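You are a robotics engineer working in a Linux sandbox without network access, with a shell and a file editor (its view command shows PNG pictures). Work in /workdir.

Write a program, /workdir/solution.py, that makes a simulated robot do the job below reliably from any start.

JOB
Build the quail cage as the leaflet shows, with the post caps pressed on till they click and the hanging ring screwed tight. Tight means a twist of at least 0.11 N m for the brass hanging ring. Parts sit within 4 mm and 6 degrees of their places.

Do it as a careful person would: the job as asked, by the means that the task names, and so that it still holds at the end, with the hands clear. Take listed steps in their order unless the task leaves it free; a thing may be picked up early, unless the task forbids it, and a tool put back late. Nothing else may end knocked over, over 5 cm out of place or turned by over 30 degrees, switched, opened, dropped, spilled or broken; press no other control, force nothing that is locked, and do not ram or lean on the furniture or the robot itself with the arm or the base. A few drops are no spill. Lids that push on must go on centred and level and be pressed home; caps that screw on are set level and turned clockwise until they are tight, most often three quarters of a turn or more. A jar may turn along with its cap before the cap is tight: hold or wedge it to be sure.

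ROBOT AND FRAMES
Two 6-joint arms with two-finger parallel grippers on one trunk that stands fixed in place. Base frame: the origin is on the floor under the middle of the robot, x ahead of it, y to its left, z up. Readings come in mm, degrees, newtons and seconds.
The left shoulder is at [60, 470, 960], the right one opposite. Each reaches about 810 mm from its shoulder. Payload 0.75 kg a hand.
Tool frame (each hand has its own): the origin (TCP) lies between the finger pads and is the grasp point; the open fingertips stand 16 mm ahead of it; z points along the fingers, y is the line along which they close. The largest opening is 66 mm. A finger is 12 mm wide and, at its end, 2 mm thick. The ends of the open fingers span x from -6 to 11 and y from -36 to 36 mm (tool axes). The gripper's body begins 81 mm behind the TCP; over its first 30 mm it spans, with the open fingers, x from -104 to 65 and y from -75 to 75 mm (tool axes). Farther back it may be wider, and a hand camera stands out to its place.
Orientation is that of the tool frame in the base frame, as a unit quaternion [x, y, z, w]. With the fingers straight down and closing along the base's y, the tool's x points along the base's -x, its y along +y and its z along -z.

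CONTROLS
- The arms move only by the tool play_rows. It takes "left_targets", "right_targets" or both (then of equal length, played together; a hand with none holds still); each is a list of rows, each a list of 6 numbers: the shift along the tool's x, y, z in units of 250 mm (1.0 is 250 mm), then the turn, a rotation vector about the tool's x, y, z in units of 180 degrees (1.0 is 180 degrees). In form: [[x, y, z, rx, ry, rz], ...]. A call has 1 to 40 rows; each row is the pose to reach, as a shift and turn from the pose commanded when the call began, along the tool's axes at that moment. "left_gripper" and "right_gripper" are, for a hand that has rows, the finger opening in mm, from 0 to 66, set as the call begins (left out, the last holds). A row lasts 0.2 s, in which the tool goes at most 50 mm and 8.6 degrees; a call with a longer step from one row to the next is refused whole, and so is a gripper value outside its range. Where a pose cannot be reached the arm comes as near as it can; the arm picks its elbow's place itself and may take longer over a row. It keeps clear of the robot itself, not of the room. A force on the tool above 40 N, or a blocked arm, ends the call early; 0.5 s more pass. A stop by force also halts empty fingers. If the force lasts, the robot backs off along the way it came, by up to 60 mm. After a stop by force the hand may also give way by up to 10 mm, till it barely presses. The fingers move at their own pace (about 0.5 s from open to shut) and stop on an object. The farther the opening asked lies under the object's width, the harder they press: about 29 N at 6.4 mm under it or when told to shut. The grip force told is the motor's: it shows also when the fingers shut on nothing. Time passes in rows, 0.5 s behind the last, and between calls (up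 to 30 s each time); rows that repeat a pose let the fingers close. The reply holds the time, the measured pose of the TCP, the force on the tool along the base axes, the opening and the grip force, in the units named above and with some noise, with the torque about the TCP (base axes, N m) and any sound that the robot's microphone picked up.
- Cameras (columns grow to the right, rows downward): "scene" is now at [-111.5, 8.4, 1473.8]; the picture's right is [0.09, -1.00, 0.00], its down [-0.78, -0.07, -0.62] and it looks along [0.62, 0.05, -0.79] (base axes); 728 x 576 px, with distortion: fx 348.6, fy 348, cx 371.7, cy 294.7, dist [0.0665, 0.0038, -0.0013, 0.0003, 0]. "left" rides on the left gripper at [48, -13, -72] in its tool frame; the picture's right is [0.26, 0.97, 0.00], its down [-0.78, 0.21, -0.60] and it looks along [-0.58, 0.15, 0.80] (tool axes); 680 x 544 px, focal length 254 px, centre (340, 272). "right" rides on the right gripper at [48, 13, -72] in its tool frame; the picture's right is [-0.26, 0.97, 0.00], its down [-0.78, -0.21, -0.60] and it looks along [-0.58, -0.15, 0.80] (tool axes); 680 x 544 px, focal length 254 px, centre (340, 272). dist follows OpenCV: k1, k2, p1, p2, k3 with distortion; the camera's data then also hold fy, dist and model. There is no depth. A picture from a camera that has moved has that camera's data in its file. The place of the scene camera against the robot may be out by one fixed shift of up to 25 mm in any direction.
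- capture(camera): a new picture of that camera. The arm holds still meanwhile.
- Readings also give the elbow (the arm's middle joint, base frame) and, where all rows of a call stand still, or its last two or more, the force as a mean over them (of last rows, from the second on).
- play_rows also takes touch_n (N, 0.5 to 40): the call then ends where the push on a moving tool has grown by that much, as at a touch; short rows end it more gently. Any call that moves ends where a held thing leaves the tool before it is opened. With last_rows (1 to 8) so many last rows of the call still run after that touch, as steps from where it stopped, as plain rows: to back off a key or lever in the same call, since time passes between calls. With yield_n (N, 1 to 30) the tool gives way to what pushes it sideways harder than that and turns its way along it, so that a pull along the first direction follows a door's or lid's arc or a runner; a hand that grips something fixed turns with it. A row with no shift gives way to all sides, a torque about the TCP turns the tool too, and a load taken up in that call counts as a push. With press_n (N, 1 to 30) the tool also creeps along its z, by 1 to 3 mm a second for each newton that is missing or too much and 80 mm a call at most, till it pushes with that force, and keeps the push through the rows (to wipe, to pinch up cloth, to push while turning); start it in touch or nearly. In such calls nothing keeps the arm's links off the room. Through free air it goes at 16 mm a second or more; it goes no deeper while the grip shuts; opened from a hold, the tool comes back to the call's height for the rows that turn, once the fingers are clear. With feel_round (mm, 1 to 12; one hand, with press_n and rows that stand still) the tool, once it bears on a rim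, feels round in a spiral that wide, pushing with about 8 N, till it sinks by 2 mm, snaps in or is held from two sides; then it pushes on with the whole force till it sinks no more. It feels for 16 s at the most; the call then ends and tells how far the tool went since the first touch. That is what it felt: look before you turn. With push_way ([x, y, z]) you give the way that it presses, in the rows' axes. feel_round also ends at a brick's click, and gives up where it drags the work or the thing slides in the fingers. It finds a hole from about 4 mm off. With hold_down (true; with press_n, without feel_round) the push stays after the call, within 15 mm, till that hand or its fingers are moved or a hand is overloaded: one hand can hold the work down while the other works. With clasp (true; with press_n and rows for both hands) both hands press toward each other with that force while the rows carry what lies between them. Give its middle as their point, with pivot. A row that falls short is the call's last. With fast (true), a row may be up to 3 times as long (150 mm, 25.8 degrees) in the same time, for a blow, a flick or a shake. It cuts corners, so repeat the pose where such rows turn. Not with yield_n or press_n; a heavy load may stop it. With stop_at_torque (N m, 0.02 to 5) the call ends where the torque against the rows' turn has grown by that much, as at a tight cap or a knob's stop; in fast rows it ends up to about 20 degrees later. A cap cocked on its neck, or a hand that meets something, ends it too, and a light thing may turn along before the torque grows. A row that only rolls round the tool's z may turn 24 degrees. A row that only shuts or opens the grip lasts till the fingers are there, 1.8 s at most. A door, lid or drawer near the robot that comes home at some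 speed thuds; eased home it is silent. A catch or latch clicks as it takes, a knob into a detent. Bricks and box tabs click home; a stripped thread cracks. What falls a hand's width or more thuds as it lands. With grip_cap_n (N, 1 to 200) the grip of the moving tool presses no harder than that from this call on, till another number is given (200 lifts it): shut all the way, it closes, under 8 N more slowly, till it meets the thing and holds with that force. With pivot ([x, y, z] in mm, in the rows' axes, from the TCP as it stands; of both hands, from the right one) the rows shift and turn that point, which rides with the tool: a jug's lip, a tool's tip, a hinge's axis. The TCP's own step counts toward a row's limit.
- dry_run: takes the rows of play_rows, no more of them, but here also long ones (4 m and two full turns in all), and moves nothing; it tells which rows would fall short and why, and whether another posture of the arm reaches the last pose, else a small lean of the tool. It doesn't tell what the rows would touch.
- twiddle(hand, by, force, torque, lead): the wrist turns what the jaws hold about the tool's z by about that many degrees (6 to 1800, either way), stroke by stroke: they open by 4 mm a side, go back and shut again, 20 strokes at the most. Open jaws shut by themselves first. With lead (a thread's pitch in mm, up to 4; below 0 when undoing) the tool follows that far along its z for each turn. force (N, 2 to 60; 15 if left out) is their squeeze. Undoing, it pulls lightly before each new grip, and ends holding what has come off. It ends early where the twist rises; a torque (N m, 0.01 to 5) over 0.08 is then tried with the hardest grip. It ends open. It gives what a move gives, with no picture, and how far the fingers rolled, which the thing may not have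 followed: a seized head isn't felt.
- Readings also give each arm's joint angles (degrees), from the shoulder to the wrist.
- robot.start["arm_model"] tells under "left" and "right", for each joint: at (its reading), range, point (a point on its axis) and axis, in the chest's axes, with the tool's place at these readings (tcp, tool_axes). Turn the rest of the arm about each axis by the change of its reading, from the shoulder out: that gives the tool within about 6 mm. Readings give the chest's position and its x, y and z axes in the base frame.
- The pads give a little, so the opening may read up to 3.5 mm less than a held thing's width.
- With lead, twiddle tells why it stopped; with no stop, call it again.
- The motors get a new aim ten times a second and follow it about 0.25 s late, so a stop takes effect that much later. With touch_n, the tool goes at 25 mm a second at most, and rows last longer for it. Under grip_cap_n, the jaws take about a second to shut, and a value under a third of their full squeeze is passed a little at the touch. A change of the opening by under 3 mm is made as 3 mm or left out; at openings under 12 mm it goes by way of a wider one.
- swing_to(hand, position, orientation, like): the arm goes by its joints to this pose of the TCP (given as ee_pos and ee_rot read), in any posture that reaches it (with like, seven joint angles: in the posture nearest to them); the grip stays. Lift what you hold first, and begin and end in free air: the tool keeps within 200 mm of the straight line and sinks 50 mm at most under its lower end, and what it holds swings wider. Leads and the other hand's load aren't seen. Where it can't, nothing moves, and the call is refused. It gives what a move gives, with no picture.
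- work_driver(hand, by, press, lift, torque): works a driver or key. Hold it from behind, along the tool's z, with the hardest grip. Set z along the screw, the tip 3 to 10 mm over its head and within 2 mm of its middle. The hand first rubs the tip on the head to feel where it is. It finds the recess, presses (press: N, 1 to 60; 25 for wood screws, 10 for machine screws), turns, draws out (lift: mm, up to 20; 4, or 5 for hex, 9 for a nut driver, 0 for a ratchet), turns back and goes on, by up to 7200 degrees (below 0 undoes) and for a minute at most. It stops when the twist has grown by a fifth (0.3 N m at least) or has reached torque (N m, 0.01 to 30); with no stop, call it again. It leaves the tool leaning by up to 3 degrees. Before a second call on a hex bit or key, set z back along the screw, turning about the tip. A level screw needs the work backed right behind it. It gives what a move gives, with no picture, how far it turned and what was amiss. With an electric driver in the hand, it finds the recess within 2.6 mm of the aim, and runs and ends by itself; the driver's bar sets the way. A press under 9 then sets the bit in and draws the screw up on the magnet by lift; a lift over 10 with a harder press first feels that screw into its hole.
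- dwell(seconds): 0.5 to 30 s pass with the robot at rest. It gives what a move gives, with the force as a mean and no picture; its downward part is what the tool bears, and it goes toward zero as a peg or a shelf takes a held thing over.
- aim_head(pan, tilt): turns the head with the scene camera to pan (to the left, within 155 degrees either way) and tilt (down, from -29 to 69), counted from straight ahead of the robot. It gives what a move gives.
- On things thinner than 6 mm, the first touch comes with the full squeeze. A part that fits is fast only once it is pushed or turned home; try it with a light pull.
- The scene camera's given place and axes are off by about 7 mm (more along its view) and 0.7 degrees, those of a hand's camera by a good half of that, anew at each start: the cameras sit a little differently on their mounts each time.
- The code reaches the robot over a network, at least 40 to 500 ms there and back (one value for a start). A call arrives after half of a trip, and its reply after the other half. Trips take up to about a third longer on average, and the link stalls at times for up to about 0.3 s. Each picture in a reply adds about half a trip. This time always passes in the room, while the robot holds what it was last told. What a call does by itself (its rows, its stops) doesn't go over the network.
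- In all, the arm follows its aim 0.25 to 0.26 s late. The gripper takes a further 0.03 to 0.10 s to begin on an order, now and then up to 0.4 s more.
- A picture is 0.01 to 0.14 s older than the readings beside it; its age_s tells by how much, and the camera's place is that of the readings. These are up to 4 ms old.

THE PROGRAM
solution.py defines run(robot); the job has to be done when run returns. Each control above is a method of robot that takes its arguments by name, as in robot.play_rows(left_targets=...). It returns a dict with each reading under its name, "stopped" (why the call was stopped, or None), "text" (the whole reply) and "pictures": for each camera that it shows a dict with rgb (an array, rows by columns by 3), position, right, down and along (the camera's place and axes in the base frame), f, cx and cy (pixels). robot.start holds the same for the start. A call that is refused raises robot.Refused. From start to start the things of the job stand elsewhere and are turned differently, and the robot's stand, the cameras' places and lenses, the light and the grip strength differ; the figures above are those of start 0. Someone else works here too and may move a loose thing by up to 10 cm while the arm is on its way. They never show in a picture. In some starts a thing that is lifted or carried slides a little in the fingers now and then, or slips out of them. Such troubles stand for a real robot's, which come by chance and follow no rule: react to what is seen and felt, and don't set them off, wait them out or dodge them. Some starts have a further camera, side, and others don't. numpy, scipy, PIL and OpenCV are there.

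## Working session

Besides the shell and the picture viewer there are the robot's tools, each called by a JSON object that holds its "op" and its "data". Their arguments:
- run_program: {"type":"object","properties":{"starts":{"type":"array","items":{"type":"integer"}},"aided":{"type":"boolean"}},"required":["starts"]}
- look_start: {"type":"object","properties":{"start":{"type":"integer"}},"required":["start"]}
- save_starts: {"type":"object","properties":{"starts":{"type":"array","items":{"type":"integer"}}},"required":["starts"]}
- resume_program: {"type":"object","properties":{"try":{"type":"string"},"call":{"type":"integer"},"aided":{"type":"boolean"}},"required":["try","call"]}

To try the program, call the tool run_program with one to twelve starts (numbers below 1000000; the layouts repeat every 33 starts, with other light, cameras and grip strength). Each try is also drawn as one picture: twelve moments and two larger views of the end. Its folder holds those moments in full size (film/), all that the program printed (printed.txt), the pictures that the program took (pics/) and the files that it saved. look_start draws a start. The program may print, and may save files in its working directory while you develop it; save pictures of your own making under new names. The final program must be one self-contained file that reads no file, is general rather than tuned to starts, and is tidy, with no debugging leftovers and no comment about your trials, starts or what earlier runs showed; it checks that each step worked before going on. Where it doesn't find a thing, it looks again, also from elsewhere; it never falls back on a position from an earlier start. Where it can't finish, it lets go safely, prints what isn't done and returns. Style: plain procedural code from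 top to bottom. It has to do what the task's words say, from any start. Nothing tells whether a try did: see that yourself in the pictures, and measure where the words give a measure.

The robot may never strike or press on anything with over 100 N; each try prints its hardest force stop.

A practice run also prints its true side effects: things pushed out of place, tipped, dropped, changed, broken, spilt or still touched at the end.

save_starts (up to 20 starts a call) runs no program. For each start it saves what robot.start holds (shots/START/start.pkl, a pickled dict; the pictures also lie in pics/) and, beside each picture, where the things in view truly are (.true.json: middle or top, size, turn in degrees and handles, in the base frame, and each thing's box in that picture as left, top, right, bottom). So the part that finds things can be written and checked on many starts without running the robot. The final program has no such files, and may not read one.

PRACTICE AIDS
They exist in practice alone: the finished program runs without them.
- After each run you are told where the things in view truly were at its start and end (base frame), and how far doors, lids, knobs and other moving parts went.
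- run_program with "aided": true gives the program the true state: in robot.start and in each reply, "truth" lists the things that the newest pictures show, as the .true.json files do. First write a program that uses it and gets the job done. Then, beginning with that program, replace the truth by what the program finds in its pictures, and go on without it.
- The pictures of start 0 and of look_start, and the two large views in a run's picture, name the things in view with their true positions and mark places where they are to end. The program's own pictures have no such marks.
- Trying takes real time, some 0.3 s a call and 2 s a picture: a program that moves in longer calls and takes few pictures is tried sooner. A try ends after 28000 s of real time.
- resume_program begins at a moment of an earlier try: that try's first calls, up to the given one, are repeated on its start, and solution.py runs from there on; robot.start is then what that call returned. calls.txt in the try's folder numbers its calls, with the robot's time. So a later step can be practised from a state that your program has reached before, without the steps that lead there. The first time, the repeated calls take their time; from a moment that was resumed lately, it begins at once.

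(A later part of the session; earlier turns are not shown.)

```bash
cd /workdir && cat src/f_find.py && sed -n 1,140p src/c_see.py
```

```text
# ---------------------------------------------------------------- finding things

TABLE_TOP = np.array([[240.0, -600.0], [770.0, 630.0]])  # corners of the part that is searched, in the racks' frame
LYING = {"cap": pose([-15, 0, 9.7], turn([0, 86.2, 0])), "post": pose([-75, 0, 11], turn([0, 90, 0])),
         "ring": pose([-22, 0, 15.5], turn([0, 105.5, 0])) @ flat(0, 0, 0, 90),
         **{name: pose([-16, 0, r], turn([0, 90, 0])) for name, r in CUP_RADIUS.items()},
         **{name: pose([0, h / 2, 3], turn([90, 0, 0])) for name, h in PANEL_HEIGHT.items()}}
STANDING = {"floor": 360, "roof": 90, "ring": 180, "cap": 0, "dish": 0, "blue": 0, "yellow": 0}  # looks alike after
TINTS = dict(floor="walnut", roof="crimson", dish="sand", blue="blue", yellow="yellow", cap="brass", ring="brass",
             post="walnut", wall="beech", gate="red", door="teal")
CUBE = np.array([corner + z * UP for corner in QUARTERS for z in (-1, 1)])
DRUM = np.vstack([spokes(12) + z * UP for z in (-1, 1)])


def missing(names):
    return [name for name in names if not known(name)]


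def breadth(name):
    """The greatest extent of a part."""
    return np.ptp(W.shapes[kind(name)].hull, axis=0).max()


def covered(pic, C):
    """Mask of the pixels that known things, the fingers or the other arm cover."""
    mask, world = pic.hidden.astype(np.uint8), solids()
    hulls = [middle + ((DRUM if round_ else CUBE) * (half + 2.5)) @ axes.T
             for middle, axes, half, round_ in zip(world.middle, world.axes, world.half, world.round)]
    hulls += [ball[:3] + ball[3] * spokes(8) @ C[:3, :3].T for ball in arm_balls_seen(pic.camera)]
    for hull in hulls:
        if ((hull - C[:3, 3]) @ C[:3, 2]).max() > 10:
            cv2.fillConvexPoly(mask, cv2.convexHull(np.clip(project(pic, C, hull), -9000, 9000).astype(np.int32)), 1)
    return cv2.dilate(mask, np.ones((3, 3), np.uint8)) > 0


def blobs(pic, name):
    """Places on the table where the picture shows the part's colour and no known thing explains it."""
    C, grey = where(pic.eye), np.diff(np.log(np.add(COLOURS["table"], 8)))
    tint = np.diff(np.log(np.maximum(cv2.GaussianBlur(pic.rgb, (0, 0), 0.8), 0) + 8), axis=2) - grey
    wanted = np.diff(np.log(np.add(COLOURS[TINTS[kind(name)]], 8))) - grey
    along = tint @ unit(wanted)
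    mask = (along > 0.45 * norm(wanted)) & (along > 0.88 * norm(tint, axis=2)) & (pic.rgb.max(2) > 35)
    rows, columns = np.nonzero(mask & ~covered(pic, C))
    points = carry(inv(where("racks")), back_project(pic, C, np.c_[columns, rows], TABLE + 15))[:, :2]
    on_table, mask = ((points > TABLE_TOP[0] - 15) & (points < TABLE_TOP[1])).all(1), np.zeros(mask.shape, np.uint8)
    mask[rows[on_table], columns[on_table]] = 1
    _, _, stats, middles = cv2.connectedComponentsWithStats(cv2.morphologyEx(mask, cv2.MORPH_CLOSE, np.ones((3, 3))))
    spots = back_project(pic, C, middles[1:], TABLE + 15)
    sides = np.sqrt(stats[1:, 4]) * ((spots - C[:3, 3]) @ C[:3, 2]) / pic.f
    return [spots[k] for k in np.argsort(-sides)[:6] if sides[k] > 0.17 * breadth(name) and stats[k + 1, 4] > 6]


def shifts_within(reach_x, reach_y, step):
    return np.array([(x, y, 0) for x in np.arange(-reach_x, reach_x + step, step)
                     for y in np.arange(-reach_y, reach_y + step, step)])


def best_shift(pic, C, view, shifts, blur, count):
    """The best score of a view's edges over these shifts in the room, and that shift."""
    view = thinned(view, count)
    scores = edge_scores(pic, view, project(pic, C, view.points + shifts[:, None]), blur).mean(1)
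    return scores.max(), shifts[scores.argmax()]


def scan(pic, name, spot):
    """Tries the part in each way that it can lie near a spot. Returns the best score and pose."""
    C, size, balls = where(pic.eye), breadth(name), arm_balls_seen(pic.camera)
    scale = (spot - C[:3, 3]) @ C[:3, 2] / pic.f
    if size / scale < 19:
        return 0, None
    blur = 1 if size / scale < 45 else 2 if size / scale < 130 else 4
    step, best = max(1.6 * blur * scale, size / 40), (0, None)
    rests = [(LYING[kind(name)], 360)] if kind(name) in LYING and (name in W.rests or name not in WELLS) else []
    rests += [(pose(FLOOR * (name == "floor") * UP), STANDING[kind(name)])] if kind(name) in STANDING else []
    shifts = shifts_within(0.2 * size + 8, 0.2 * size + 8, step)
    for rest, period in rests:
        for yaw in np.arange(0, period + 1e-3, np.degrees(2 * step / size)):
            put(name, None, flat(*spot[:2], TABLE, yaw) @ rest, np.zeros(6))
            view = visible_edges(pic, C, name, where(name), solids(), balls)
            if len(view.u) >= 16:
                score, shift = best_shift(pic, C, view, shifts, blur, 80)
                best = max(best, (score, pose(shift) @ where(name)), key=lambda guess: guess[0])
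    W.bodies[name].present = False
    return best


def discover(pic, names):
    """Looks for the missing ones of these parts in a picture, first where they rested last. Returns the spots of
    their colours."""
    spots, guesses = [], []
    for name in missing(names):
        for parent, local in W.rests.get(name, ()):
            if not known(name) and (parent is not None or vacant(name, local)):
                put(name, parent, local, NUDGE if parent is None else np.ones(6))
                W.bodies[name].present = found(fit(pic, name, 0.55), 0.55) and agreement(name) > 10
    for name in {kind(name): name for name in missing(names)}.values():
        for spot in blobs(pic, name):
            spots.append(spot)
            guesses.append((*scan(pic, name, spot), kind(name)))
    for score, M, sort in sorted(guesses, key=lambda guess: -guess[0]):
        wanted = [name for name in missing(names) if kind(name) == sort]
        if score > 0.4 and wanted and vacant(wanted[0], M):
            far = 40 if pic.camera == "scene" else 5
            put(wanted[0], None, M, [far, far, 0.2, 0.1, 0.1, 5])
            W.bodies[wanted[0]].present = found(fit(pic, wanted[0], 0.55), 0.55)
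    return spots


def middle_ball(name, M):
    points = W.shapes[kind(name)].hull
    return np.array([[*carry(M, (points.min(0) + points.max(0)) / 2), 2]])


def vacant(name, M):
    """Whether no known thing lies where this part is thought to be."""
    ball = middle_ball(name, M)
    return gaps(solids(), ball)[0] > 0 and all(
        norm((middle_ball(other, where(other)) - ball)[0, :2]) > (breadth(name) + breadth(other)) / 3
        for other in SMALL if known(other) and name in SMALL)


def find_racks(pic):
    """Finds the racks, with the posts and panels on them, in a picture of the scene camera."""
    put("racks", None, flat(25, 40, TABLE), np.zeros(6))
    put("leaflet", "racks", pose([700, -32, 0], turn([0, 17, 0])), np.zeros(6))
    for name, slot in zip(POSTS + PANELS, POST_SLOTS + PANEL_SLOTS):
        put(name, "racks", slot, [0.4, 0.4, 0.1, 0.8, 0.8, 1.2] if name in POSTS else [0.6, 1.2, 0.1, 0.1, 1, 0.4])
    C, names = where(pic.eye), ["racks"] + POSTS + PANELS
    for shifts, blur in ((shifts_within(120, 220, 7), 2), (shifts_within(14, 14, 2), 1)):
        score, shift = best_shift(pic, C, joint_view(pic, C, names), shifts, blur, 300)
        put("racks", None, pose(shift) @ where("racks"), [40, 40, 0.1, 0, 0, 0.1])
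    return score > 0.25 and found(fit(pic, "racks", 0.4), 0.4)


def cells_seen(pic, C, cells):
    u, near = project(pic, C, cells), norm(cells - C[:3, 3], axis=1) < 430
    k = np.clip(u, 0, pic.size - 1).astype(int)
    return near & inside(pic, u, 25) & ((cells - C[:3, 3]) @ C[:3, 2] > 60) & ~covered(pic, C)[k[:, 1], k[:, 0]]


def in_full_view(pic, name):
    C, hull = where(pic.eye), carry(where(name), W.shapes[kind(name)].hull)
    clear = first_hits(C[:3, 3], hull, solids(without=name), arm_balls_seen(pic.camera))[0]
    distance = norm(hull - C[:3, 3], axis=1)
    return (inside(pic, project(pic, C, hull), 15) & (clear > distance) & (distance < 380)).mean() > 0.9


def go_over(hands, cells, weight):
    """Takes one of these hands to where its camera sees most of the weighted cells, and returns that hand."""
    world, options = solids(), []
    for hand in hands:
        arm, other, now = W.arm[hand], other_balls(hand), angles(hand)
        chance = weight * (norm(cells - SHOULDER[hand], axis=1) < 800) + 1e-9
        for cell in W.dice.choice(cells, 10, p=chance / chance.sum()):
            for q in viewpoints(hand, cell, world, other, (220, 390), (45, 88), 3):
                worth = weight[cells_seen(arm.lens, forward(hand, q) @ arm.mount, cells)].sum()
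                options.append((worth / (1 + np.abs(q - now).sum() / 600 + 0.5 * strain(q)), hand, q))
    for _, hand, q in sorted(options, key=lambda option: -option[0])[:8]:
        path = route(hand, q, 66)
        if path is not None:
            drive(hand, path, opening=66)
            return hand
    raise Trouble("no way to a view of the table")


def revisit(name):
    """Looks for a lost part where it has rested on the cage, or was to rest."""
    for parent, local in W.rests.get(name, ()):
        if "floor" in family_line(parent) and not known(name):
            put(name, parent, local, np.ones(6))
            point = where(name)[:3, 3]
            hand = min(HANDS, key=lambda side: (bool(W.arm[side].held), norm(point - SHOULDER[side])))
            watch(hand, {name: subject_at([point], where(name), [2, 2, 4, 1, 1, 1])}, [other_balls(hand)], {}, True)
            W.bodies[name].present = False
            look([hand], landmarks(), ["floor"])
            discover(W.pics[0], [name])


def hunt(names, hints=(), first=()):
    """Looks over the table until these parts are found, first near the hints and first with the hands first."""
    for name in missing(names):
        revisit(name)
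    cells = carry(where("racks"), shifts_within(*np.ptp(TABLE_TOP, axis=0) / 2, 16) + [*TABLE_TOP.mean(0), 12])
    cells = cells[gaps(solids(), np.c_[cells, np.full(len(cells), 5)]) > 0]
    fresh, liked, hints = np.ones(len(cells)), np.ones(len(cells)), list(hints)
    for count in range(len(first) + 12):
        if not missing(names) and count >= len(first):
            return
        for hint in hints:
            liked = np.maximum(liked, 40 * np.exp(-0.5 * (norm((cells - hint)[:, :2], axis=1) / 30) ** 2))
        free = [hand for hand in HANDS if not W.arm[hand].held]
        hand = go_over(first[count:count + 1] or free, cells, fresh * liked)
        parts = [name for name in PARTS if known(name) and family_line(name)[-1] not in HANDS]
        shares, pic = look([hand], parts), W.pics[0]
        hints = []
        if unsure(hand) < 8:
            for name in set(names) & set(parts) - set(POSTS + PANELS):
                if shares[name] is not None and not found(shares[name]):
                    loosen(name, 2 * NUDGE)
                    W.bodies[name].present = found(fit(pic, name)) or not in_full_view(pic, name)
            hints = discover(pic, names)
            fresh[cells_seen(pic, where(pic.eye), cells)] *= 0.08
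    if missing(names):
        raise Trouble("not found: " + ", ".join(missing(names)))


# ---------------------------------------------------------------- the filter

JOINT_OFFSET = np.array([0.8, 0.8, 0.8, 2.2, 2.2, 2.0])  # standard deviations before anything is seen
JOINT_PLAY = np.array([0.14, 0.14, 0.16, 0.22, 0.3, 0.22])  # what changes from one posture to the next


def new_block(spread):
    """Appends unknowns with these standard deviations to the filter and returns their slice."""
    block = slice(len(W.x), len(W.x) + len(spread))
    W.x = np.r_[W.x, np.zeros(len(spread))]
    W.P = np.pad(W.P, (0, len(spread)))
    W.P[block, block] = np.diag(np.square(spread))
    return block


def kind(name):
    return name.split()[0]


def known(name):
    return name in W.bodies and W.bodies[name].present


def put(name, parent, local, spread):
    """Notes that a body lies at this pose on its parent: a body, a hand or None, the room."""
    if name not in W.bodies:
        W.bodies[name] = SimpleNamespace(block=new_block(spread))
    body = W.bodies[name]
    body.parent, body.local, body.present = parent, local, kind(name) in W.shapes
    W.x[body.block] = W.P[body.block, :] = W.P[:, body.block] = 0
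    loosen(name, spread)


def loosen(name, spread):
    block = W.bodies[name].block
    W.P[block, block] += np.diag(np.square(spread))


def shift(name, local, spread):
    """Notes that a body has moved to about this pose on its parent."""
    W.bodies[name].local, W.x[W.bodies[name].block] = local, 0
    loosen(name, spread)


def belief():
    return W.x.copy(), W.P.copy(), {name: body.local for name, body in W.bodies.items()}, W.shares


def believe(x, P, poses, shares):
    W.x, W.P, W.shares = x.copy(), P.copy(), shares
    for name, local in poses.items():
        W.bodies[name].local = local


def joint_error(hand):
    return W.x[W.arm[hand].offset] + W.x[W.arm[hand].play]


def angles(hand):
    """The true joint angles, as far as they are known."""
    return W.arm[hand].q + joint_error(hand)


def locate(name):
    """True pose of a body, hand or camera, and its twist for a unit change of each unknown."""
    if name is None:
        return np.eye(4), np.zeros((6, len(W.x)))
    if name in HANDS:
        arm, J = W.arm[name], locate(name + " base")[1]
        tool, points, axes = links(name, angles(name))
        J[:, arm.offset] = J[:, arm.play] = twists(points, axes)
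        return tool, J
    body, M = W.bodies[name], where(name)
    parent, J = locate(body.parent)
    J[:, body.block] = np.hstack([np.vstack([parent[:3, :3], np.zeros((3, 3))]), twists(M[:3, 3], parent[:3, :3].T)])
    return M, J


def where(name):
    if name is None:
        return np.eye(4)
    if name in HANDS:
        return forward(name, angles(name))
    body = W.bodies[name]
    change = W.x[body.block]
    return where(body.parent) @ pose(body.local[:3, 3] + change[:3], turn(change[3:]) @ body.local[:3, :3])


def note_joints(hand, q):
    """Takes in new joint angles; the farther the arm went, the less is known of its play."""
    arm = W.arm[hand]
    kept = np.exp(-np.abs(q - arm.q).sum() / 60)
    W.x[arm.play] *= kept
    W.P[arm.play, :] *= kept
    W.P[:, arm.play] *= kept
    W.P[arm.play, arm.play] += np.diag(JOINT_PLAY ** 2 * (1 - kept ** 2))
    arm.q = q


# ---------------------------------------------------------------- pictures and rays

FINGER_HULLS = ([(-1, 0, 16), (6.4, 0, 16), (8.7, 2, 16), (-3, 2, 16), (-27, 7, -56), (-16, 32, -56),
                 (21, 32, -50), (30, 6, -50)],
                [(x, y, z) for y in (4, 38) for x, z in ((26, -36), (35, -42), (35, -54), (27, -75), (-27, -75),
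                                                         (-27, -50))])
FINGER_EDGES = (((6.4, 0.03, 16), (-1, 0.03, 16), (0, -1, 1)), ((-1, 0.03, 16), (-17.6, 4.66, -30), (-1, -1, 0)),
                ((8.66, 2.04, 16), (13.9, 13.53, -10), (1, 1, 0)))  # from, to, way out; y counts from the pad


def camera_pose(data):
    u, _, vt = np.linalg.svd(np.array([data["right"], data["down"], data["along"]]).T)
    return pose(data["position"], u @ vt)


def project(pic, C, points):
    local = (points - C[:3, 3]) @ C[:3, :3]
    return local[..., :2] / np.maximum(local[..., 2:], 1.0) * pic.f + pic.centre


def back_project(pic, C, pixels, height):
    rays = np.c_[(np.reshape(pixels, (-1, 2)) - pic.centre) / pic.f, np.ones(np.size(pixels) // 2)] @ C[:3, :3].T
    return C[:3, 3] + rays * (height - C[2, 3]) / np.minimum(rays[:, 2:], -1e-3)


def lens_of(camera, data):
    """A picture without its pixels."""
    return SimpleNamespace(camera=camera, eye=camera + " eye", f=data["f"], size=np.array(data["rgb"].shape[1::-1]),
                           centre=np.array([data["cx"], data["cy"]]) - 0.5, hidden=None, slopes={})


def finger_mask(pic):
    mask = np.zeros(pic.size[::-1], np.uint8)
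    if pic.camera in HANDS:
        mount, half = inv(where(pic.camera)) @ where(pic.eye), W.arm[pic.camera].opening / 2
        for hull in FINGER_HULLS:
            for side in (-1, 1):
                u = project(pic, mount, (np.array(hull) + [0, half, 0]) * [1, side, 1])
                cv2.fillConvexPoly(mask, cv2.convexHull(np.clip(u, -4000, 4000).astype(np.int32)), 1)
        mask[-60:] = 1  # the gripper's body may show here
    return cv2.dilate(mask, np.ones((7, 7), np.uint8)) > 0
```

```bash
cd /workdir && sed -n 140,416p src/c_see.py
```

```text
    return cv2.dilate(mask, np.ones((7, 7), np.uint8)) > 0


def develop(camera, data):
    """Makes a picture free of distortion and colour cast, by the colour of the table or else of the wood."""
    pic = lens_of(camera, data)
    rgb = np.ascontiguousarray(data["rgb"])
    if "dist" in data:
        K = np.array([[pic.f, 0, pic.centre[0]], [0, data.get("fy", pic.f), pic.centre[1]], [0, 0, 1]])
        ideal = K.copy()
        ideal[1, 1] = pic.f
        maps = cv2.initUndistortRectifyMap(K, np.array(data["dist"]), None, ideal, tuple(pic.size), cv2.CV_32FC1)
        rgb = cv2.remap(rgb, *maps, cv2.INTER_CUBIC, borderMode=cv2.BORDER_REPLICATE)
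    pic.hidden = finger_mask(pic)
    grid = np.stack(np.meshgrid(*(np.arange(4, n, 10) for n in pic.size)), -1).reshape(-1, 2)
    C = where(pic.eye)
    spots = back_project(pic, C, grid, TABLE)
    on_table = (spots[:, 0] > 270) & (spots[:, 0] < 700) & (np.abs(spots[:, 1] - 50) < 520)
    due = first_hits(C[:3, 3], spots, solids(), arm_balls_seen(camera))[1]
    for colour, usable in (("walnut", True), ("table", on_table)):
        some = grid[usable & (due == COLOURS[colour]).all(1) & ~pic.hidden[grid[:, 1], grid[:, 0]]]
        if len(some) > (60 if colour == "table" else 300):
            W.gain[camera] = COLOURS[colour] / np.maximum(np.median(rgb[some[:, 1], some[:, 0]], axis=0), 10)
    pic.rgb = rgb.astype(np.float32) * W.gain[camera].astype(np.float32)
    return pic


def solids(without="", moved=None):
    """The solids in the room but for a body and what rides on it; moved gives other poses for some bodies."""
    rows, axes, owners = [], [], []
    for name, body in W.bodies.items():
        if body.present and without not in family_line(name):
            M, own = (moved[name] if name in (moved or ()) else where(name)), W.shapes[kind(name)].solids
            rows.append(np.c_[carry(M, own[:, :3]), own[:, 3:]])
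            axes.append(np.broadcast_to(M[:3, :3], (len(own), 3, 3)))
            owners += [name] * len(own)
    rows = np.vstack(rows)
    return SimpleNamespace(middle=rows[:, :3], axes=np.vstack(axes), half=rows[:, 3:6], round=rows[:, 6] > 0,
                           opaque=rows[:, 7] > 0, colour=rows[:, 8:], owner=np.array(owners))


def first_hits(eye, points, world, balls, skip=None):
    """Distance along each ray from the eye through a point to the first solid, and that solid's colour.
    The arms' balls are black. The round solids of the body skip are passed through."""
    rays = unit(points - eye)
    reach, colour = np.full(len(rays), np.inf), np.tile(np.array(COLOURS["table"], float), (len(rays), 1))
    towards = world.middle - eye
    miss = (towards ** 2).sum(1) - np.maximum(rays @ towards.T, 0) ** 2
    ray, k = np.nonzero((miss < (world.half ** 2).sum(1)) & world.opaque & ~(world.round & (world.owner == skip)))
    start = -np.einsum("ki,kij->kj", towards[k], world.axes[k])
    way = np.einsum("ki,kij->kj", rays[ray], world.axes[k]) + 1e-9
    ends = np.stack([(-world.half[k] - start) / way, (world.half[k] - start) / way])
    enter, leave = ends.min(0), ends.max(0)
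    a, b = (way[:, :2] ** 2).sum(1), (way * start)[:, :2].sum(1)
    root = np.sqrt(np.maximum(b * b - a * ((start[:, :2] ** 2).sum(1) - world.half[k, 0] ** 2), 0))
    enter = np.maximum(enter.max(1), np.where(world.round[k], (-b - root) / a, 0))
    leave = np.minimum(leave.min(1), np.where(world.round[k], (-b + root) / a, np.inf))
    order = np.nonzero(enter < leave)[0]
    order = order[np.argsort(-enter[order])]
    reach[ray[order]], colour[ray[order]] = enter[order], world.colour[k[order]]
    if len(balls):
        towards = balls[:, :3] - eye
        along = rays @ towards.T
        nearest = np.where((along > 0) & ((towards ** 2).sum(1) - along ** 2 < balls[:, 3] ** 2), along, np.inf).min(1)
        colour[nearest < reach] = 0
        reach = np.minimum(reach, nearest)
    return reach, colour


def inside(pic, u, border=4):
    ok = (u > border).all(-1) & (u < pic.size - 1 - border).all(-1)
    if pic.hidden is not None:
        k = np.clip(u, 0, pic.size - 1).astype(int)
        ok &= ~pic.hidden[k[..., 1], k[..., 0]]
    return ok


def edge_view(pic, C, points, along, out):
    """Pixels of edge samples, their outward normals in the picture, and how they move with the points."""
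    u = project(pic, C, points)
    local = (points - C[:3, 3]) @ C[:3, :3]
    depth = np.maximum(local[:, 2], 1.0)[:, None, None]
    slope = pic.f / depth * (C[:3, :2].T - local[:, :2, None] / depth * C[:3, 2])
    normal = unit(np.einsum("nij,nj->ni", slope, along))[:, ::-1] * [1, -1]
    normal *= np.where(np.einsum("ni,nij,nj->n", normal, slope, out) < 0, -1, 1)[:, None]
    motion = np.concatenate([slope, cross(points[:, None], slope)], axis=2)
    return SimpleNamespace(points=points, u=u, normal=normal, motion=motion,
                           row=np.einsum("ni,nij->nj", normal, motion))


def visible_edges(pic, C, name, M, world, balls):
    """Those edges of a body at the pose M that should show in the picture, with their colour contrast."""
    own, eye = W.shapes[kind(name)], C[:3, 3]
    edges = own.edges if M[2, 2] > 0.7 else own.tipped
    sight = carry(inv(M), eye) - edges[:, :3]
    edges = edges[(sight * edges[:, 9:12]).sum(1) * (sight * edges[:, 12:15]).sum(1) < 0]
    points = carry(M, edges[:, :3])
    keep = inside(pic, project(pic, C, points)) & ((points - eye) @ C[:3, 2] > 25)
    edges, points = edges[keep], points[keep]
    along, out = edges[:, 3:6] @ M[:3, :3].T, edges[:, 6:9] @ M[:3, :3].T
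    distance, sight = norm(points - eye, axis=1), unit(points - eye)
    aside = unit(cross(along, sight))
    aside *= np.sign((aside * out).sum(1))[:, None]
    painted = edges[:, 18:].any(1)
    nudge = np.where(painted, 0, 1.5 * distance / pic.f)[:, None] * aside
    reach, beyond = first_hits(eye, points + nudge, world, balls, name)
    beyond[painted] = edges[painted, 18:]
    step, shade = beyond - edges[:, 15:18], unit(beyond + edges[:, 15:18])
    weights = step - 0.7 * (step * shade).sum(1)[:, None] * shade
    contrast = (unit(weights) * step).sum(1)
    keep = (reach > distance - 1.5) & beyond.any(1) & (contrast > 12) & (norm(cross(along, sight), axis=1) > 0.15)
    keep &= ~painted | ((-sight @ M[:3, :3] * edges[:, 9:12]).sum(1) > 0.25)
    view = edge_view(pic, C, points[keep], along[keep], out[keep])
    view.weights, view.contrast = unit(weights[keep]), contrast[keep]
    return view


def finger_edges(pic):
    tool, half, rows = where(pic.camera), W.arm[pic.camera].opening / 2, []
    for start, end, out in np.array(FINGER_EDGES):
        for side in (-1, 1):
            points = start + np.linspace(0.2, 0.8, 10)[:, None] * (end - start) + [0, half, 0]
            rows.append(np.hstack([points, np.tile(np.r_[unit(end - start), out], (10, 1))]) * np.tile([1, side, 1], 3))
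    rows = np.vstack(rows)
    view = edge_view(pic, where(pic.eye), carry(tool, rows[:, :3]), rows[:, 3:6] @ tool[:3, :3].T,
                     rows[:, 6:] @ tool[:3, :3].T)
    view.weights, view.contrast = np.full((len(rows), 3), 3 ** -0.5), np.full(len(rows), 150.0)
    return view


# ---------------------------------------------------------------- fitting edges

def edge_scores(pic, view, u, blur):
    """How well (0 to 1) the picture shows the view's edges if they lie at the pixels u[guess, sample]."""
    if blur not in pic.slopes:
        soft = cv2.GaussianBlur(pic.rgb, (0, 0), blur) * (2.5 * np.hypot(blur, 1))
        pic.slopes[blur] = np.concatenate(np.gradient(soft, axis=(1, 0)), axis=2).reshape(-1, 6)
    k = np.clip(np.rint(u), 0, pic.size - 1).astype(np.int32)
    wanted = (view.normal[:, :, None] * (view.weights / view.contrast[:, None])[:, None]).reshape(-1, 6)
    strength = np.einsum("gnk,nk->gn", pic.slopes[blur][k[..., 1] * pic.size[0] + k[..., 0]], wanted.astype(np.float32))
    return np.clip(strength * 1.6, -0.2, 1)


def thinned(view, count):
    keep = np.unique(np.linspace(0, len(view.u) - 1, count).astype(int))
    return SimpleNamespace(**{key: value[keep] for key, value in vars(view).items()})


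def joint_view(pic, C, names):
    """The visible edges of several bodies, as one view."""
    world, balls = solids(), arm_balls_seen(pic.camera)
    views = [vars(visible_edges(pic, C, name, where(name), world, balls)) for name in names]
    return SimpleNamespace(**{key: np.concatenate([view[key] for view in views]) for key in views[0]})


def search(pic, view, J, least_sway=1.2):
    """Draws changes of the unknowns from their spread and narrows them down to the one that fits best."""
    view = thinned(view, 120)
    values, vectors = np.linalg.eigh(J @ W.P @ J.T)
    keep = values > 1e-12
    root = vectors[:, keep] * np.sqrt(values[keep])
    motion = view.motion @ root
    sway = np.sqrt((motion ** 2).sum((1, 2)).mean())
    if sway < least_sway:
        return np.zeros(len(W.x))
    guesses = W.dice.normal(size=(int(np.clip(12 * sway ** 2, 150, 2500)), keep.sum())) * 1.3
    guesses[0] = 0
    jitter = np.linalg.cholesky(inv(np.einsum("nik,nil->kl", motion, motion) / len(motion) + 4 * np.eye(keep.sum())))
    for blur in [b for b in (4, 4, 2, 2, 1, 1) if b <= max(min(sway / 2, norm(view.u.std(0)) / 5), 1)]:
        u = view.u + (guesses @ motion.reshape(-1, keep.sum()).T).reshape(len(guesses), -1, 2)
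        merit = edge_scores(pic, view, u, blur).mean(1) - 0.006 * (guesses ** 2).sum(1)
        best = guesses[np.argsort(-merit)[:12]]
        steps = 0.7 * blur * W.dice.normal(size=(360, keep.sum())) @ jitter.T
        guesses = np.vstack([guesses[:1], best, np.repeat(best, 30, 0) + steps])
    return W.P @ J.T @ (vectors[:, keep] / np.sqrt(values[keep])) @ best[0]


def edge_offsets(pic, view, window):
    """For each sample, how far out along its normal the edge lies (pixels), and how clearly it shows."""
    s = np.arange(-5, 5.01, 0.5)
    tangent = view.normal[:, ::-1] * [1, -1]
    grid = (view.u[:, None, None] + s[:, None, None] * view.normal[:, None, None]
            + np.array([-1, 0, 1])[:, None] * tangent[:, None, None]).astype(np.float32).reshape(len(view.u), -1, 2)
    colours = cv2.remap(pic.rgb, grid, None, cv2.INTER_CUBIC, borderMode=cv2.BORDER_REPLICATE)
    level = np.einsum("nsk,nk->ns", colours.reshape(len(view.u), len(s), 3, 3).mean(2), view.weights)
    rise, s = level[:, 4:] - level[:, :-4], s[3:-3]
    before, here, after = rise[:, :-2], rise[:, 1:-1], rise[:, 2:]
    peak = np.where((here >= before) & (here > after), np.minimum(here / view.contrast[:, None], 0.8), 0)
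    at = np.arange(len(peak)), (peak * np.exp(-0.5 * (s / window) ** 2)).argmax(1)
    offset = s[at[1]] + 0.25 * (before - after)[at] / np.minimum((before - 2 * here + after)[at], -1e-6)
    clear = np.where((peak[at] > 0.12) & (here[at] > 4), np.minimum(peak[at] / 0.35, 1), 0)
    return np.where(clear > 0, offset, 0), clear


def information(view, weight):
    """Weighted normal equations of a twist. Neighbouring samples err alike, so many count little more than
    some, and the whole outline may be too wide or too narrow."""
    weight = weight / 0.35 ** 2 / (1 + weight.sum() / 40)
    rows = view.row - weight @ view.row / (weight.sum() + 0.25 ** -2)
    return (rows * weight[:, None]).T


def fit(pic, name, least=0.45, aligned=False):
    """Fits a body (or the fingers, for a hand's name) to a picture. Returns the share of its edges that were
    found, or None if too little of it is in view. Below the share least, nothing is changed. If the cage has been
    aligned as a whole, a part of it is searched for only within its own play."""
    prior, balls, share = W.x.copy(), arm_balls_seen(pic.camera), None
    for window in (0, 2.5, 1.5, 1.0):
        (C, JC), (M, JM) = locate(pic.eye), locate(name)
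        J = JM - JC
        view = finger_edges(pic) if name in HANDS else visible_edges(pic, C, name, M, solids(), balls)
        if len(view.u) < 12:
            W.x = prior
            return share and 0.0
        if not window:
            if aligned:
                J = (JM - locate(W.bodies[name].parent)[1]) * (name != "floor")
            W.x = prior + search(pic, view, J)
            share = 1.0
            continue
        offset, clear = edge_offsets(pic, view, window)
        PJ, done, twist = W.P @ J.T, J @ (W.x - prior), np.zeros(6)
        for _ in range(4):
            miss = offset - view.row @ twist
            gather = information(view, clear / (1 + (miss / (0.6 * window)) ** 2) ** 2)
            H = gather @ view.row
            damp = inv(np.eye(6) + H @ J @ PJ)
            pull = damp @ (gather @ offset + H @ done)
            twist = J @ PJ @ pull - done
        W.x = prior + PJ @ pull
        share = np.mean((clear > 0) & (np.abs(offset - view.row @ twist) < 1.0))
    if share < least or pull @ J @ PJ @ pull > 40:
        W.x = prior
        return min(share, least - 0.01)
    W.P -= PJ @ damp @ H @ PJ.T
    W.P = (W.P + W.P.T) / 2
    return share


def family_line(name):
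    """The body and all that it rides on."""
    return [name] + (family_line(W.bodies[name].parent) if name in W.bodies else [])


def with_riders(name):
    """The body and all that rides on it."""
    return [other for other in PARTS if known(other) and name in family_line(other)]


# ---------------------------------------------------------------- the arms as balls

HAND_BALLS = np.array([(x, y, -98, 19) for x in (-14, 16) for y in (-58, -29, 0, 29, 58)]
                      + [(48, 0, -97, 18), (-48, 0, -104, 24), (-80, 0, -108, 27), (-55, 0, -140, 30),
                         (0, 0, -130, 33), (0, 0, -165, 33), (0, 0, -200, 38)], float)
FINGER_BALLS = np.array([(0.5, 1.4, 14.4, 1.6), (5, 1.4, 14.4, 1.6), (-1, 3, 9, 3), (6.5, 3, 9, 3), (-2, 5, 2, 4.5),
                         (7.5, 5, 2, 4.5), (-3, 8, -7, 6), (8.5, 8, -7, 6), (-5, 12, -19, 9), (10.5, 12, -19, 9),
                         (-7, 17, -35, 13), (13, 17, -35, 13), (-10, 21, -55, 17), (17, 21, -52, 17),
                         (-8, 22, -74, 18), (12, 22, -74, 18)], float)


def hand_balls(hand, opening):
    """Balls (middle, radius) that cover the hand, in the tool's frame."""
    finger = FINGER_BALLS + [0, opening / 2, 0, 0]
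    return np.vstack([finger, finger * [1, -1, 1, 1], HAND_BALLS, [*W.bodies[hand + " eye"].local[:3, 3], 18]])


def arm_balls(hand, q, on_tool):
    tool, points, _ = links(hand, q)
    share = np.linspace(0, 1, 8)[:, None]
    tube = np.vstack([points[1] + share[4:] * (points[2] - points[1]), points[2] + share[1:] * (points[3] - points[2])])
    return np.vstack([np.c_[carry(tool, on_tool[:, :3]), on_tool[:, 3]], np.c_[tube, np.full(len(tube), 42.0)]])


def arm_balls_seen(camera):
    return np.vstack([arm_balls(h, angles(h), hand_balls(h, W.arm[h].opening)) for h in HANDS if h != camera])
```

```bash
cd /workdir && sed -n 1,45p src/b_parts.py && grep -n "JOINT_LOW\|JOINT_HIGH" src/a_arm.py && cat dev/ed.py && cat dev/hook.py | head -80 && ls runs | tail -30
```

```text
# ---------------------------------------------------------------- shapes of the parts

TABLE = 733.0
COLOURS = dict(table=(120, 130, 145), walnut=(108, 75, 58), beech=(165, 138, 102),
               rack=(125, 104, 78), brass=(160, 122, 42), wire=(185, 165, 100), red=(145, 52, 55), teal=(48, 108, 120),
               crimson=(120, 52, 68), yellow=(175, 152, 62), blue=(100, 120, 195), white=(190, 197, 208),
               sand=(185, 165, 135), grit=(138, 140, 148), seed=(140, 108, 45),
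               hole=(45, 32, 25), paper=(175, 180, 190), metal=(55, 57, 68))
FLOOR, WELL_DEPTH = 30.0, 14.0
WELLS = {"dish": (0.0, 34.0, 28.6), "blue": (36.0, -40.0, 21.6), "yellow": (-36.0, -40.0, 21.6)}  # x, y, radius
CUP_RADIUS = {"dish": 28.0, "blue": 21.0, "yellow": 21.0}
CORNER, TENON, POST_TOP, PEG_TOP = 85.0, 14.0, 140.0, 163.0  # a post's heights count from the top of its tenon
GROOVE = 6.7
PANEL_HEIGHT = {"wall": 139.0, "gate": 46.0, "door": 92.0}
ROOF_PLATE, KNOB_TOP, STUD_TOP = 8.0, 72.0, 84.0
CAP_OUTLINE = [(9.7, 0), (9.7, 13), (10.8, 16.5), (9.3, 22), (0.8, 31.5)]  # radius, height
BARREL, EYE_MIDDLE, EYE, WIRE = (11.8, 14.5), 31.3, 14.0, 2.6
QUARTERS = [np.array([x, y, 0.0]) for x, y in ((1, 1), (-1, 1), (-1, -1), (1, -1))]
POSTS, CAPS = [f"post {k}" for k in range(4)], [f"cap {k}" for k in range(4)]
PANELS = ["gate", "door", "wall 0", "wall 1", "wall 2"]
SMALL = [*WELLS, "ring", *CAPS]
PARTS = ["floor", "roof", *POSTS, *PANELS, *SMALL]
POST_SLOTS = [flat(395 + 65 * k, -180, 20) for k in range(4)]  # on the racks, whose frame lies on the table
PANEL_SLOTS = [flat(360 + 60 * k, 260, 6, 90) for k in range(5)]


def edge_rows(points, along, out, one, two, colour, beyond=None):
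    """Edge samples: place, direction, way out, the two faces' normals, colour inside, colour outside or 0."""
    columns = (points, along, out, one, two, COLOURS[colour], COLOURS[beyond] if beyond else (0, 0, 0))
    return np.hstack([np.broadcast_to(np.asarray(c, float), np.shape(points)) for c in columns])


def spaced(length, step):
    count = max(2, int(length / step))
    return ((np.arange(count) + 0.5) / count - 0.5) * (length - min(2.0, 0.2 * length))


def box_edges(middle, size, colour, step=6.0):
    rows, axes = [], np.eye(3)
    for k in range(3):
        for a, b, _ in QUARTERS:
            one, two = a * axes[k - 1], b * axes[k - 2]
            points = middle + (one + two) * size / 2 + spaced(size[k], step)[:, None] * axes[k]
            rows.append(edge_rows(points, axes[k], one + two, one, two, colour))
    return np.vstack(rows)
89:JOINT_LOW = np.array([-120, -70, 24, -165, 12, -171.0])  # clear of the stops and the singular postures
90:JOINT_HIGH = np.array([120, 68.5, 165, 165, 120, 171.0])
def sub(f,a,b,n=1):
    f='/workdir/'+(f if '/' in f else __import__('glob').glob('/workdir/src/'+f+'_*.py')[0][9:])
    s=open(f).read();assert s.count(a)>=1,(f,a);assert n==0 or s.count(a)==n,(f,a,s.count(a));open(f,'w').write(s.replace(a,b))
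def redef(f,name,new):
    import re
    f='/workdir/'+(f if '/' in f else __import__('glob').glob('/workdir/src/'+f+'_*.py')[0][9:])
    s=open(f).read();m=re.search(r'^def '+name+r'\(.*?(?=^\S|\Z)',s,re.S|re.M);assert m,name
    open(f,'w').write(s[:m.start()]+(new.strip('\n')+'\n\n\n' if new else '')+s[m.end():])
# ---- development instrumentation (never in the final file)
import pickle,time,traceback,os
np.set_printoptions(precision=2,suppress=True,linewidth=200)
DV=SimpleNamespace(n=0,log=[],truth={},last={},t0=time.time(),quiet=False)
class Proxy:
    def __init__(s,r):s.r=r;s.start=r.start;s.Refused=r.Refused
    def __getattr__(s,k):
        def f(**a):
            r=getattr(s.r,k)(**a);DV.n+=1
            if r.get('truth'):
                DV.truth=r['truth']
                for t in DV.truth:
                    if sum(w in t['name'] for w in('floor','cup','dish','gate','door','roof','ring')):
                        o=DV.last.get(t['name']);DV.last[t['name']]=t
                        if o and (norm(np.subtract(o['centre'],t['centre']))>6 or abs(wrap(o['yaw']-t['yaw']))>6) and not any(a.held and TN[kind(a.held)] in t['name'] for a in W.arm.values()):say('MOVED',t['name'],o['centre'],o['yaw'],t['centre'],t['yaw'])
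            if r.get('stopped'):say('STOPPED',k,r['stopped'])
            t=r.get('text','')
            for w in('heard','click','thud','crack','sound'):
                if w in t:say('SOUND',[l for l in t.split('\n') if w in l]);break
            return r
        return f
_print=print
def say(*a):
    with open('log.txt','a') as f:_print(f'[{DV.n} {getattr(W,"reply",{}).get("clock",0):.0f}s]',*a,file=f)
def print(*a,**k):say('PRINT',*a);_print(f'[{DV.n}]',*a,flush=True)
def off6(M,G):return np.r_[(M-G)[:3,3],turn_of(M[:3,:3]@G[:3,:3].T)].round(1)
def wrap_(name,after=None,before=None):
    f=globals()[name]
    def g(*a,**k):
        b=before(*a,**k) if before else None
        r=f(*a,**k)
        if after:after(r,b,*a,**k)
        return r
    globals()[name]=g
def overlay(pic,names=None,sc=1):
    im=cv2.resize(np.clip(pic.rgb,0,255).astype(np.uint8)[:,:,::-1],None,fx=sc,fy=sc,interpolation=cv2.INTER_CUBIC);C=where(pic.eye);w=solids();b=arm_balls_seen(pic.camera)
    for n in names or [n for n in W.bodies if known(n)]:
        v=visible_edges(pic,C,n,where(n),w,b)
        if not len(v.u):continue
        o,c=edge_offsets(pic,v,1.)
        for p,ok in zip(v.u,(c>0)&(abs(o)<1)):cv2.circle(im,tuple(int(a) for a in np.rint((p+.5)*sc-.5)),1 if sc>1 else 0,(0,255,0) if ok else (255,0,255),-1)
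    return im
def state():return {**{k:v for k,v in vars(W).items() if k not in('robot','shapes','grasps','pics','reply')},'arm':{h:SimpleNamespace(**{**vars(a),'job':None}) for h,a in W.arm.items()}}
def ck(tag):
    pickle.dump((DV.n,state()),open(f'ck_{DV.n}.pkl','wb'));say('CK',tag,'wall %.0f cpu %.0f'%(time.time()-DV.t0,time.process_time()))
TN=dict(floor='floor',roof='roof',dish='dish',blue='blue',yellow='yellow',post='corner post',wall='wall',gate='gate',door='door',cap='cap',ring='ring')
def tr(names):
    out=[]
    for n in names:
        if not known(n) or len(names)>12:continue
        h=W.shapes[kind(n)].hull;c=carry(where(n),(h.min(0)+h.max(0))/2)
        T=[t for t in DV.truth if TN[kind(n)] in t['name']]
        if T:
            t=min(T,key=lambda t:norm(c-t['centre']))
            if norm(c-t['centre'])<40:out.append(f"{n}{(c-t['centre']).round(1)}t{t['tilt']}/{np.degrees(np.arccos(min(where(n)[2,2],1))):.1f}")
    if out:say('      est-true',*out)
def _look(r,b,cams,names,suspects=()):
    say('look',''.join(c[0] for c in cams),' '.join(f"{k.replace(' ','')}={v*100:.0f}" for k,v in r.items() if v is not None),*[f'{n}:{off6(where(n),M)}' for n,M in b[0].items() if abs(off6(where(n),M)).max()>1.5 and len(names)<12])
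    tr(names)
    for i,p in enumerate(W.pics):
        k=DV.n-len(W.pics)+1+i;cv2.imwrite(f'o_{k:04d}.jpg',overlay(p,list(r),2),[1,75])
    open(f'st_{DV.n}.pkl','wb').write(pickle.dumps((DV.n,pickle.loads(b[1]),cams,names,suspects)))
wrap_('shift',lambda r,b,n,*a:say('    try slid',n,off6(where(n),b)),lambda n,*a:where(n))
wrap_('look',_look,lambda cams,names,suspects=():({n:where(n) for n in names},pickle.dumps(state())))
def _disc(r,b,pic,names):
    new=[n for n in b if known(n)]
    if b:say('  discover',pic.camera,*[f'{n}{where(n)[:3,3].round()}' for n in new],'scans',*DV.scans)
    DV.scans=[]
DV.scans=[]
wrap_('discover',_disc,lambda pic,names:missing(names))
wrap_('scan',lambda r,b,pic,n,s:r[0] and DV.scans.append(f'{n[:3]}{r[0]*100:.0f}'))
def _drive(r,b,hand,path,pace=0,opening=None,free=True):
    a=W.arm[hand];DV.log.append((DV.n,hand,b,a.q.copy(),a.aim.copy(),a.way.copy(),free,a.held,path[-1]-joint_error(hand),W.reply[hand+'_force'],W.reply[hand+'_wrist_torque']))
    if not DV.quiet:say(' ',hand[0],forward(hand,path[-1])[:3,3].round(1),'err',off6(where(hand),forward(hand,path[-1])),'F',W.reply[hand+'_force'],'' if free else 'c')
wrap_('drive',_drive,lambda hand,*a,**k:(W.arm[hand].q.copy(),W.arm[hand].aim.copy()))
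wrap_('set_fingers',lambda r,b,h,o:say('  fingers',o,W.arm[h].opening,W.reply[h+'_finger_force']))
wrap_('anchor',lambda r,b,h:say('  anchor',h,W.arm[h].q-W.arm[h].aim))
wrap_('plan',lambda c,b,job,*a:say('plan',job.name,c and (c.hand,float(round(c.cost,2)),'tilt',int(np.degrees(np.arccos(-c.grasp.pose[2,2]))+.5),'w',c.grasp.width,c.grasp.point,'drop',c.drop)))
wrap_('press',lambda r,b,h,t,f:say('  pressed',f,off6(where(h),t),W.reply[h+'_force'],W.arm[h].opening,'clicks',W.clicks))
wrap_('hand_over',lambda r,b,n,*a:say('presser',n,r[0],int(np.degrees(np.arccos(-r[1].pose[2,2]))+.5)))
020_start60
020_start61
020_start62
020_start63
020_start65
021_start7
022_start0
022_start11
022_start12
022_start15
022_start24
022_start25
022_start26
022_start29
022_start3
022_start5
022_start7
022_start9
023_start10
023_start13
023_start14
023_start15
023_start16
023_start2
023_start26
023_start3
023_start4
023_start6
023_start7
023_start8
```

```bash
cd /workdir && sed -n 95,155p src/b_parts.py; grep -n "wall 2" runs/023_start7/log.txt | head -12
```

```text
                 for lip in (side, -side)]
    return np.vstack(rows)


def shape(boxes=(), lathes=(), marks=(), plain=(), drums=(), hollow=()):
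    """A shape from boxes (middle, size, colour), turned bodies (outline, colour) and further edges. Of plain
    boxes and drums no edges are looked for, and hollow boxes can be seen through. The shape's solids are
    rows of middle, half size, roundness, opacity and colour; its hull is a cloud of points on its outside.
    When it has tipped over, it is told by the outline of its first drum."""
    solids = [[*m, *np.divide(s, 2), 0, opaque, *COLOURS[c]]
              for some, opaque in ((boxes, 1), (plain, 1), (hollow, 0)) for m, s, c in some]
    for outline, colour in [*lathes, *drums]:
        radius, low, high = max(r for r, _ in outline), outline[0][1], outline[-1][1]
        solids.append([0, 0, (low + high) / 2, radius, radius, (high - low) / 2, 1, 1, *COLOURS[colour]])
    rows = [box_edges(np.array(m, float), np.array(s, float), c) for m, s, c in boxes]
    rows += [lathe_edges(*body) for body in lathes] + list(marks)
    unseen = [box_edges(np.array(m, float), np.array(s, float), c) for m, s, c in plain]
    hull = np.vstack(rows + unseen + [lathe_edges(*body) for body in drums])[:, :3]
    edges = np.vstack(rows + [np.zeros((0, 21))])
    tipped = np.vstack([lathe_edges(*drums[0]), edges[edges[:, 18:].any(1)]]) if drums else edges
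    return SimpleNamespace(solids=np.array(solids), edges=edges, tipped=tipped, hull=hull)


def make_shapes():
    shapes = {}
    marks = [circle_edges([x, y, 0], r, "hole", "walnut") for x, y, r in WELLS.values()]
    for corner in QUARTERS:
        for out in spokes(4):
            points = CORNER * corner + 7.1 * out + spaced(12, 3.5)[:, None] * cross(UP, out)
            marks.append(edge_rows(points, cross(UP, out), out, UP, -UP, "hole", "walnut"))
    shapes["floor"] = shape([((0, 0, -FLOOR / 2), (210, 210, FLOOR), "walnut")], marks=marks)
    for name, colour, filling in (("dish", "white", "sand"), ("blue", "blue", "grit"), ("yellow", "yellow", "seed")):
        r = CUP_RADIUS[name]
        rim = [circle_edges(32 * UP, r - 0.4, colour, None, 48), circle_edges(32 * UP, r - 3, filling, colour, 36)]
        collar = [(r + 2, WELL_DEPTH), (r + 2, WELL_DEPTH + 2)]  # hides the edge of the well
        shapes[name] = shape(drums=[([(r, 0), (r, 31.5)], colour), (collar, colour)], marks=rim)
    shapes["post"] = shape(lathes=[([(4.8, POST_TOP), (4.8, PEG_TOP - 3.5), (2.5, PEG_TOP)], "beech")],
                           marks=[post_edges()], plain=[((0, 0, POST_TOP / 2), (22, 22, POST_TOP), "walnut"),
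                                                        ((0, 0, -TENON / 2), (13, 13, TENON), "walnut")])
    for name, colour in (("wall", "beech"), ("gate", "red"), ("door", "teal")):
        h = PANEL_HEIGHT[name]
        shapes[name] = shape([((0, 0, z), (156, 6, 12), colour) for z in (6, h - 6)]
                             + [((x, 0, h / 2), (12, 6, h - 24), colour) for x in (-72, 72)],
                             plain=[((0, 0, h / 2), (132, 3, h - 24), "beech")])
    shapes["roof"] = shape([((0, 0, ROOF_PLATE / 2), (200, 200, ROOF_PLATE), "walnut")],
                           [([(12.5, 48), (12.5, KNOB_TOP)], "walnut"), ([(2.7, KNOB_TOP), (2.7, STUD_TOP)], "brass")],
                           [circle_edges(CORNER * c + ROOF_PLATE * UP, 5.5, "hole", "walnut", 12) for c in QUARTERS],
                           drums=[([(r, ROOF_PLATE), (r, z)], "crimson") for r, z in ((67, 22), (54, 36), (36, 47))])
    shapes["cap"] = shape(lathes=[(CAP_OUTLINE, "brass")], marks=[circle_edges(UP, 4.9, "hole", "brass", 16, -UP)])
    shapes["ring"] = shape(lathes=[([(BARREL[0], 0), BARREL], "brass")], marks=[eye_edges()],
                           hollow=[((0, 0, EYE_MIDDLE), (2 * (EYE + WIRE), 2 * WIRE, 2 * (EYE + WIRE)), "brass")])
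    blocks = [((slot[0, 3] + x, 260 + y, 20), (6, 18, 28), "rack") for slot in PANEL_SLOTS for x in (-7, 7)
              for y in (-70, 70)]
    shapes["racks"] = shape([((492.5, -180, 10), (255, 40, 20), "rack")]
                            + [((480, 260 + y, 3), (300, 18, 6), "rack") for y in (-70, 70)], plain=blocks)
    shapes["leaflet"] = shape(plain=[((10, 0, 142), (20, 430, 284), "paper")])
    shapes["trunk"] = shape(plain=[((0, 0, 790), (370, 1200, 100), "metal")]
                            + [((40, y, 870), (200, 170, 140), "metal") for y in (-470, 470)])
    return shapes


1:[0 0s] CK survey  wall 2 cpu 1
9:[7 15s] look l floor=88 roof=80 post0=88 floor:[-4.5  3.8 -0.   0.  -0.  -0.2] roof:[-6.   5.5 -0.  -0.1 -0.1 -0.4] post 0:[-5.   4.8  0.  -0.5  0.1 -1.3] post 1:[-5.3  3.8  0.   0.   0.  -0. ] post 2:[-5.3  3.7  0.   0.   0.  -0. ] post 3:[-5.3  3.7  0.   0.   0.  -0. ] gate:[-5.2  3.8  0.   0.   0.  -0. ] door:[-5.2  3.8  0.   0.   0.  -0. ] wall 0:[-5.2  3.8  0.   0.   0.  -0. ] wall 1:[-5.2  3.7  0.   0.   0.  -0. ] wall 2:[-5.2  3.7  0.   0.   0.  -0. ]
10:[7 15s]       est-true floor[ 3.8 -5.3  0. ]t0/0.0 roof[ 5.6 -5.3  0. ]t0/0.2 post 0[ 3.  -3.4 -0.5]t0/0.5 post 1[ 2.5 -5.  -0.5]t0/0.0 post 2[ 2.5 -5.  -0.5]t0/0.0 post 3[ 2.5 -5.  -0.5]t0/0.0 gate[ 2.5 -5.  -0. ]t0/0.0 door[ 2.5 -5.  -0. ]t0/0.0 wall 0[ 2.5 -5.   0.5]t0/0.0 wall 1[ 2.5 -5.   0.5]t0/0.0 wall 2[ 2.5 -5.   0.5]t0/0.0
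93:[60 131s] CK clear_away cap 3 right wall 255 cpu 27
94:[60 131s] CK draw_floor  wall 255 cpu 27
497:[349 588s] plan wall 2 ('left', 2.85, 'tilt', 30, 'w', 6, array([  0.,   0., 133.]), 'drop', 16)
498:[349 588s] plan wall 2 ('left', 2.03, 'tilt', 20, 'w', 6, array([  0.,   0., 133.]), 'drop', 0)
499:[349 588s] plan wall 2 ('left', 2.11, 'tilt', 20, 'w', 6, array([  0.,   0., 133.]), 'drop', 0)
547:[389 650s] plan wall 2 ('left', 2.02, 'tilt', 20, 'w', 6, array([  0.,   0., 133.]), 'drop', 0)
548:[389 650s] plan wall 2 ('left', 2.1, 'tilt', 20, 'w', 6, array([  0.,   0., 133.]), 'drop', 0)
549:[389 650s] plan wall 2 ('left', 2.02, 'tilt', 20, 'w', 6, array([  0.,   0., 133.]), 'drop', 0)
552:[394 666s] look l wall2=90 wall 2:[-1.8  0.1 -0.  -0.   0.3 -0.7]
```

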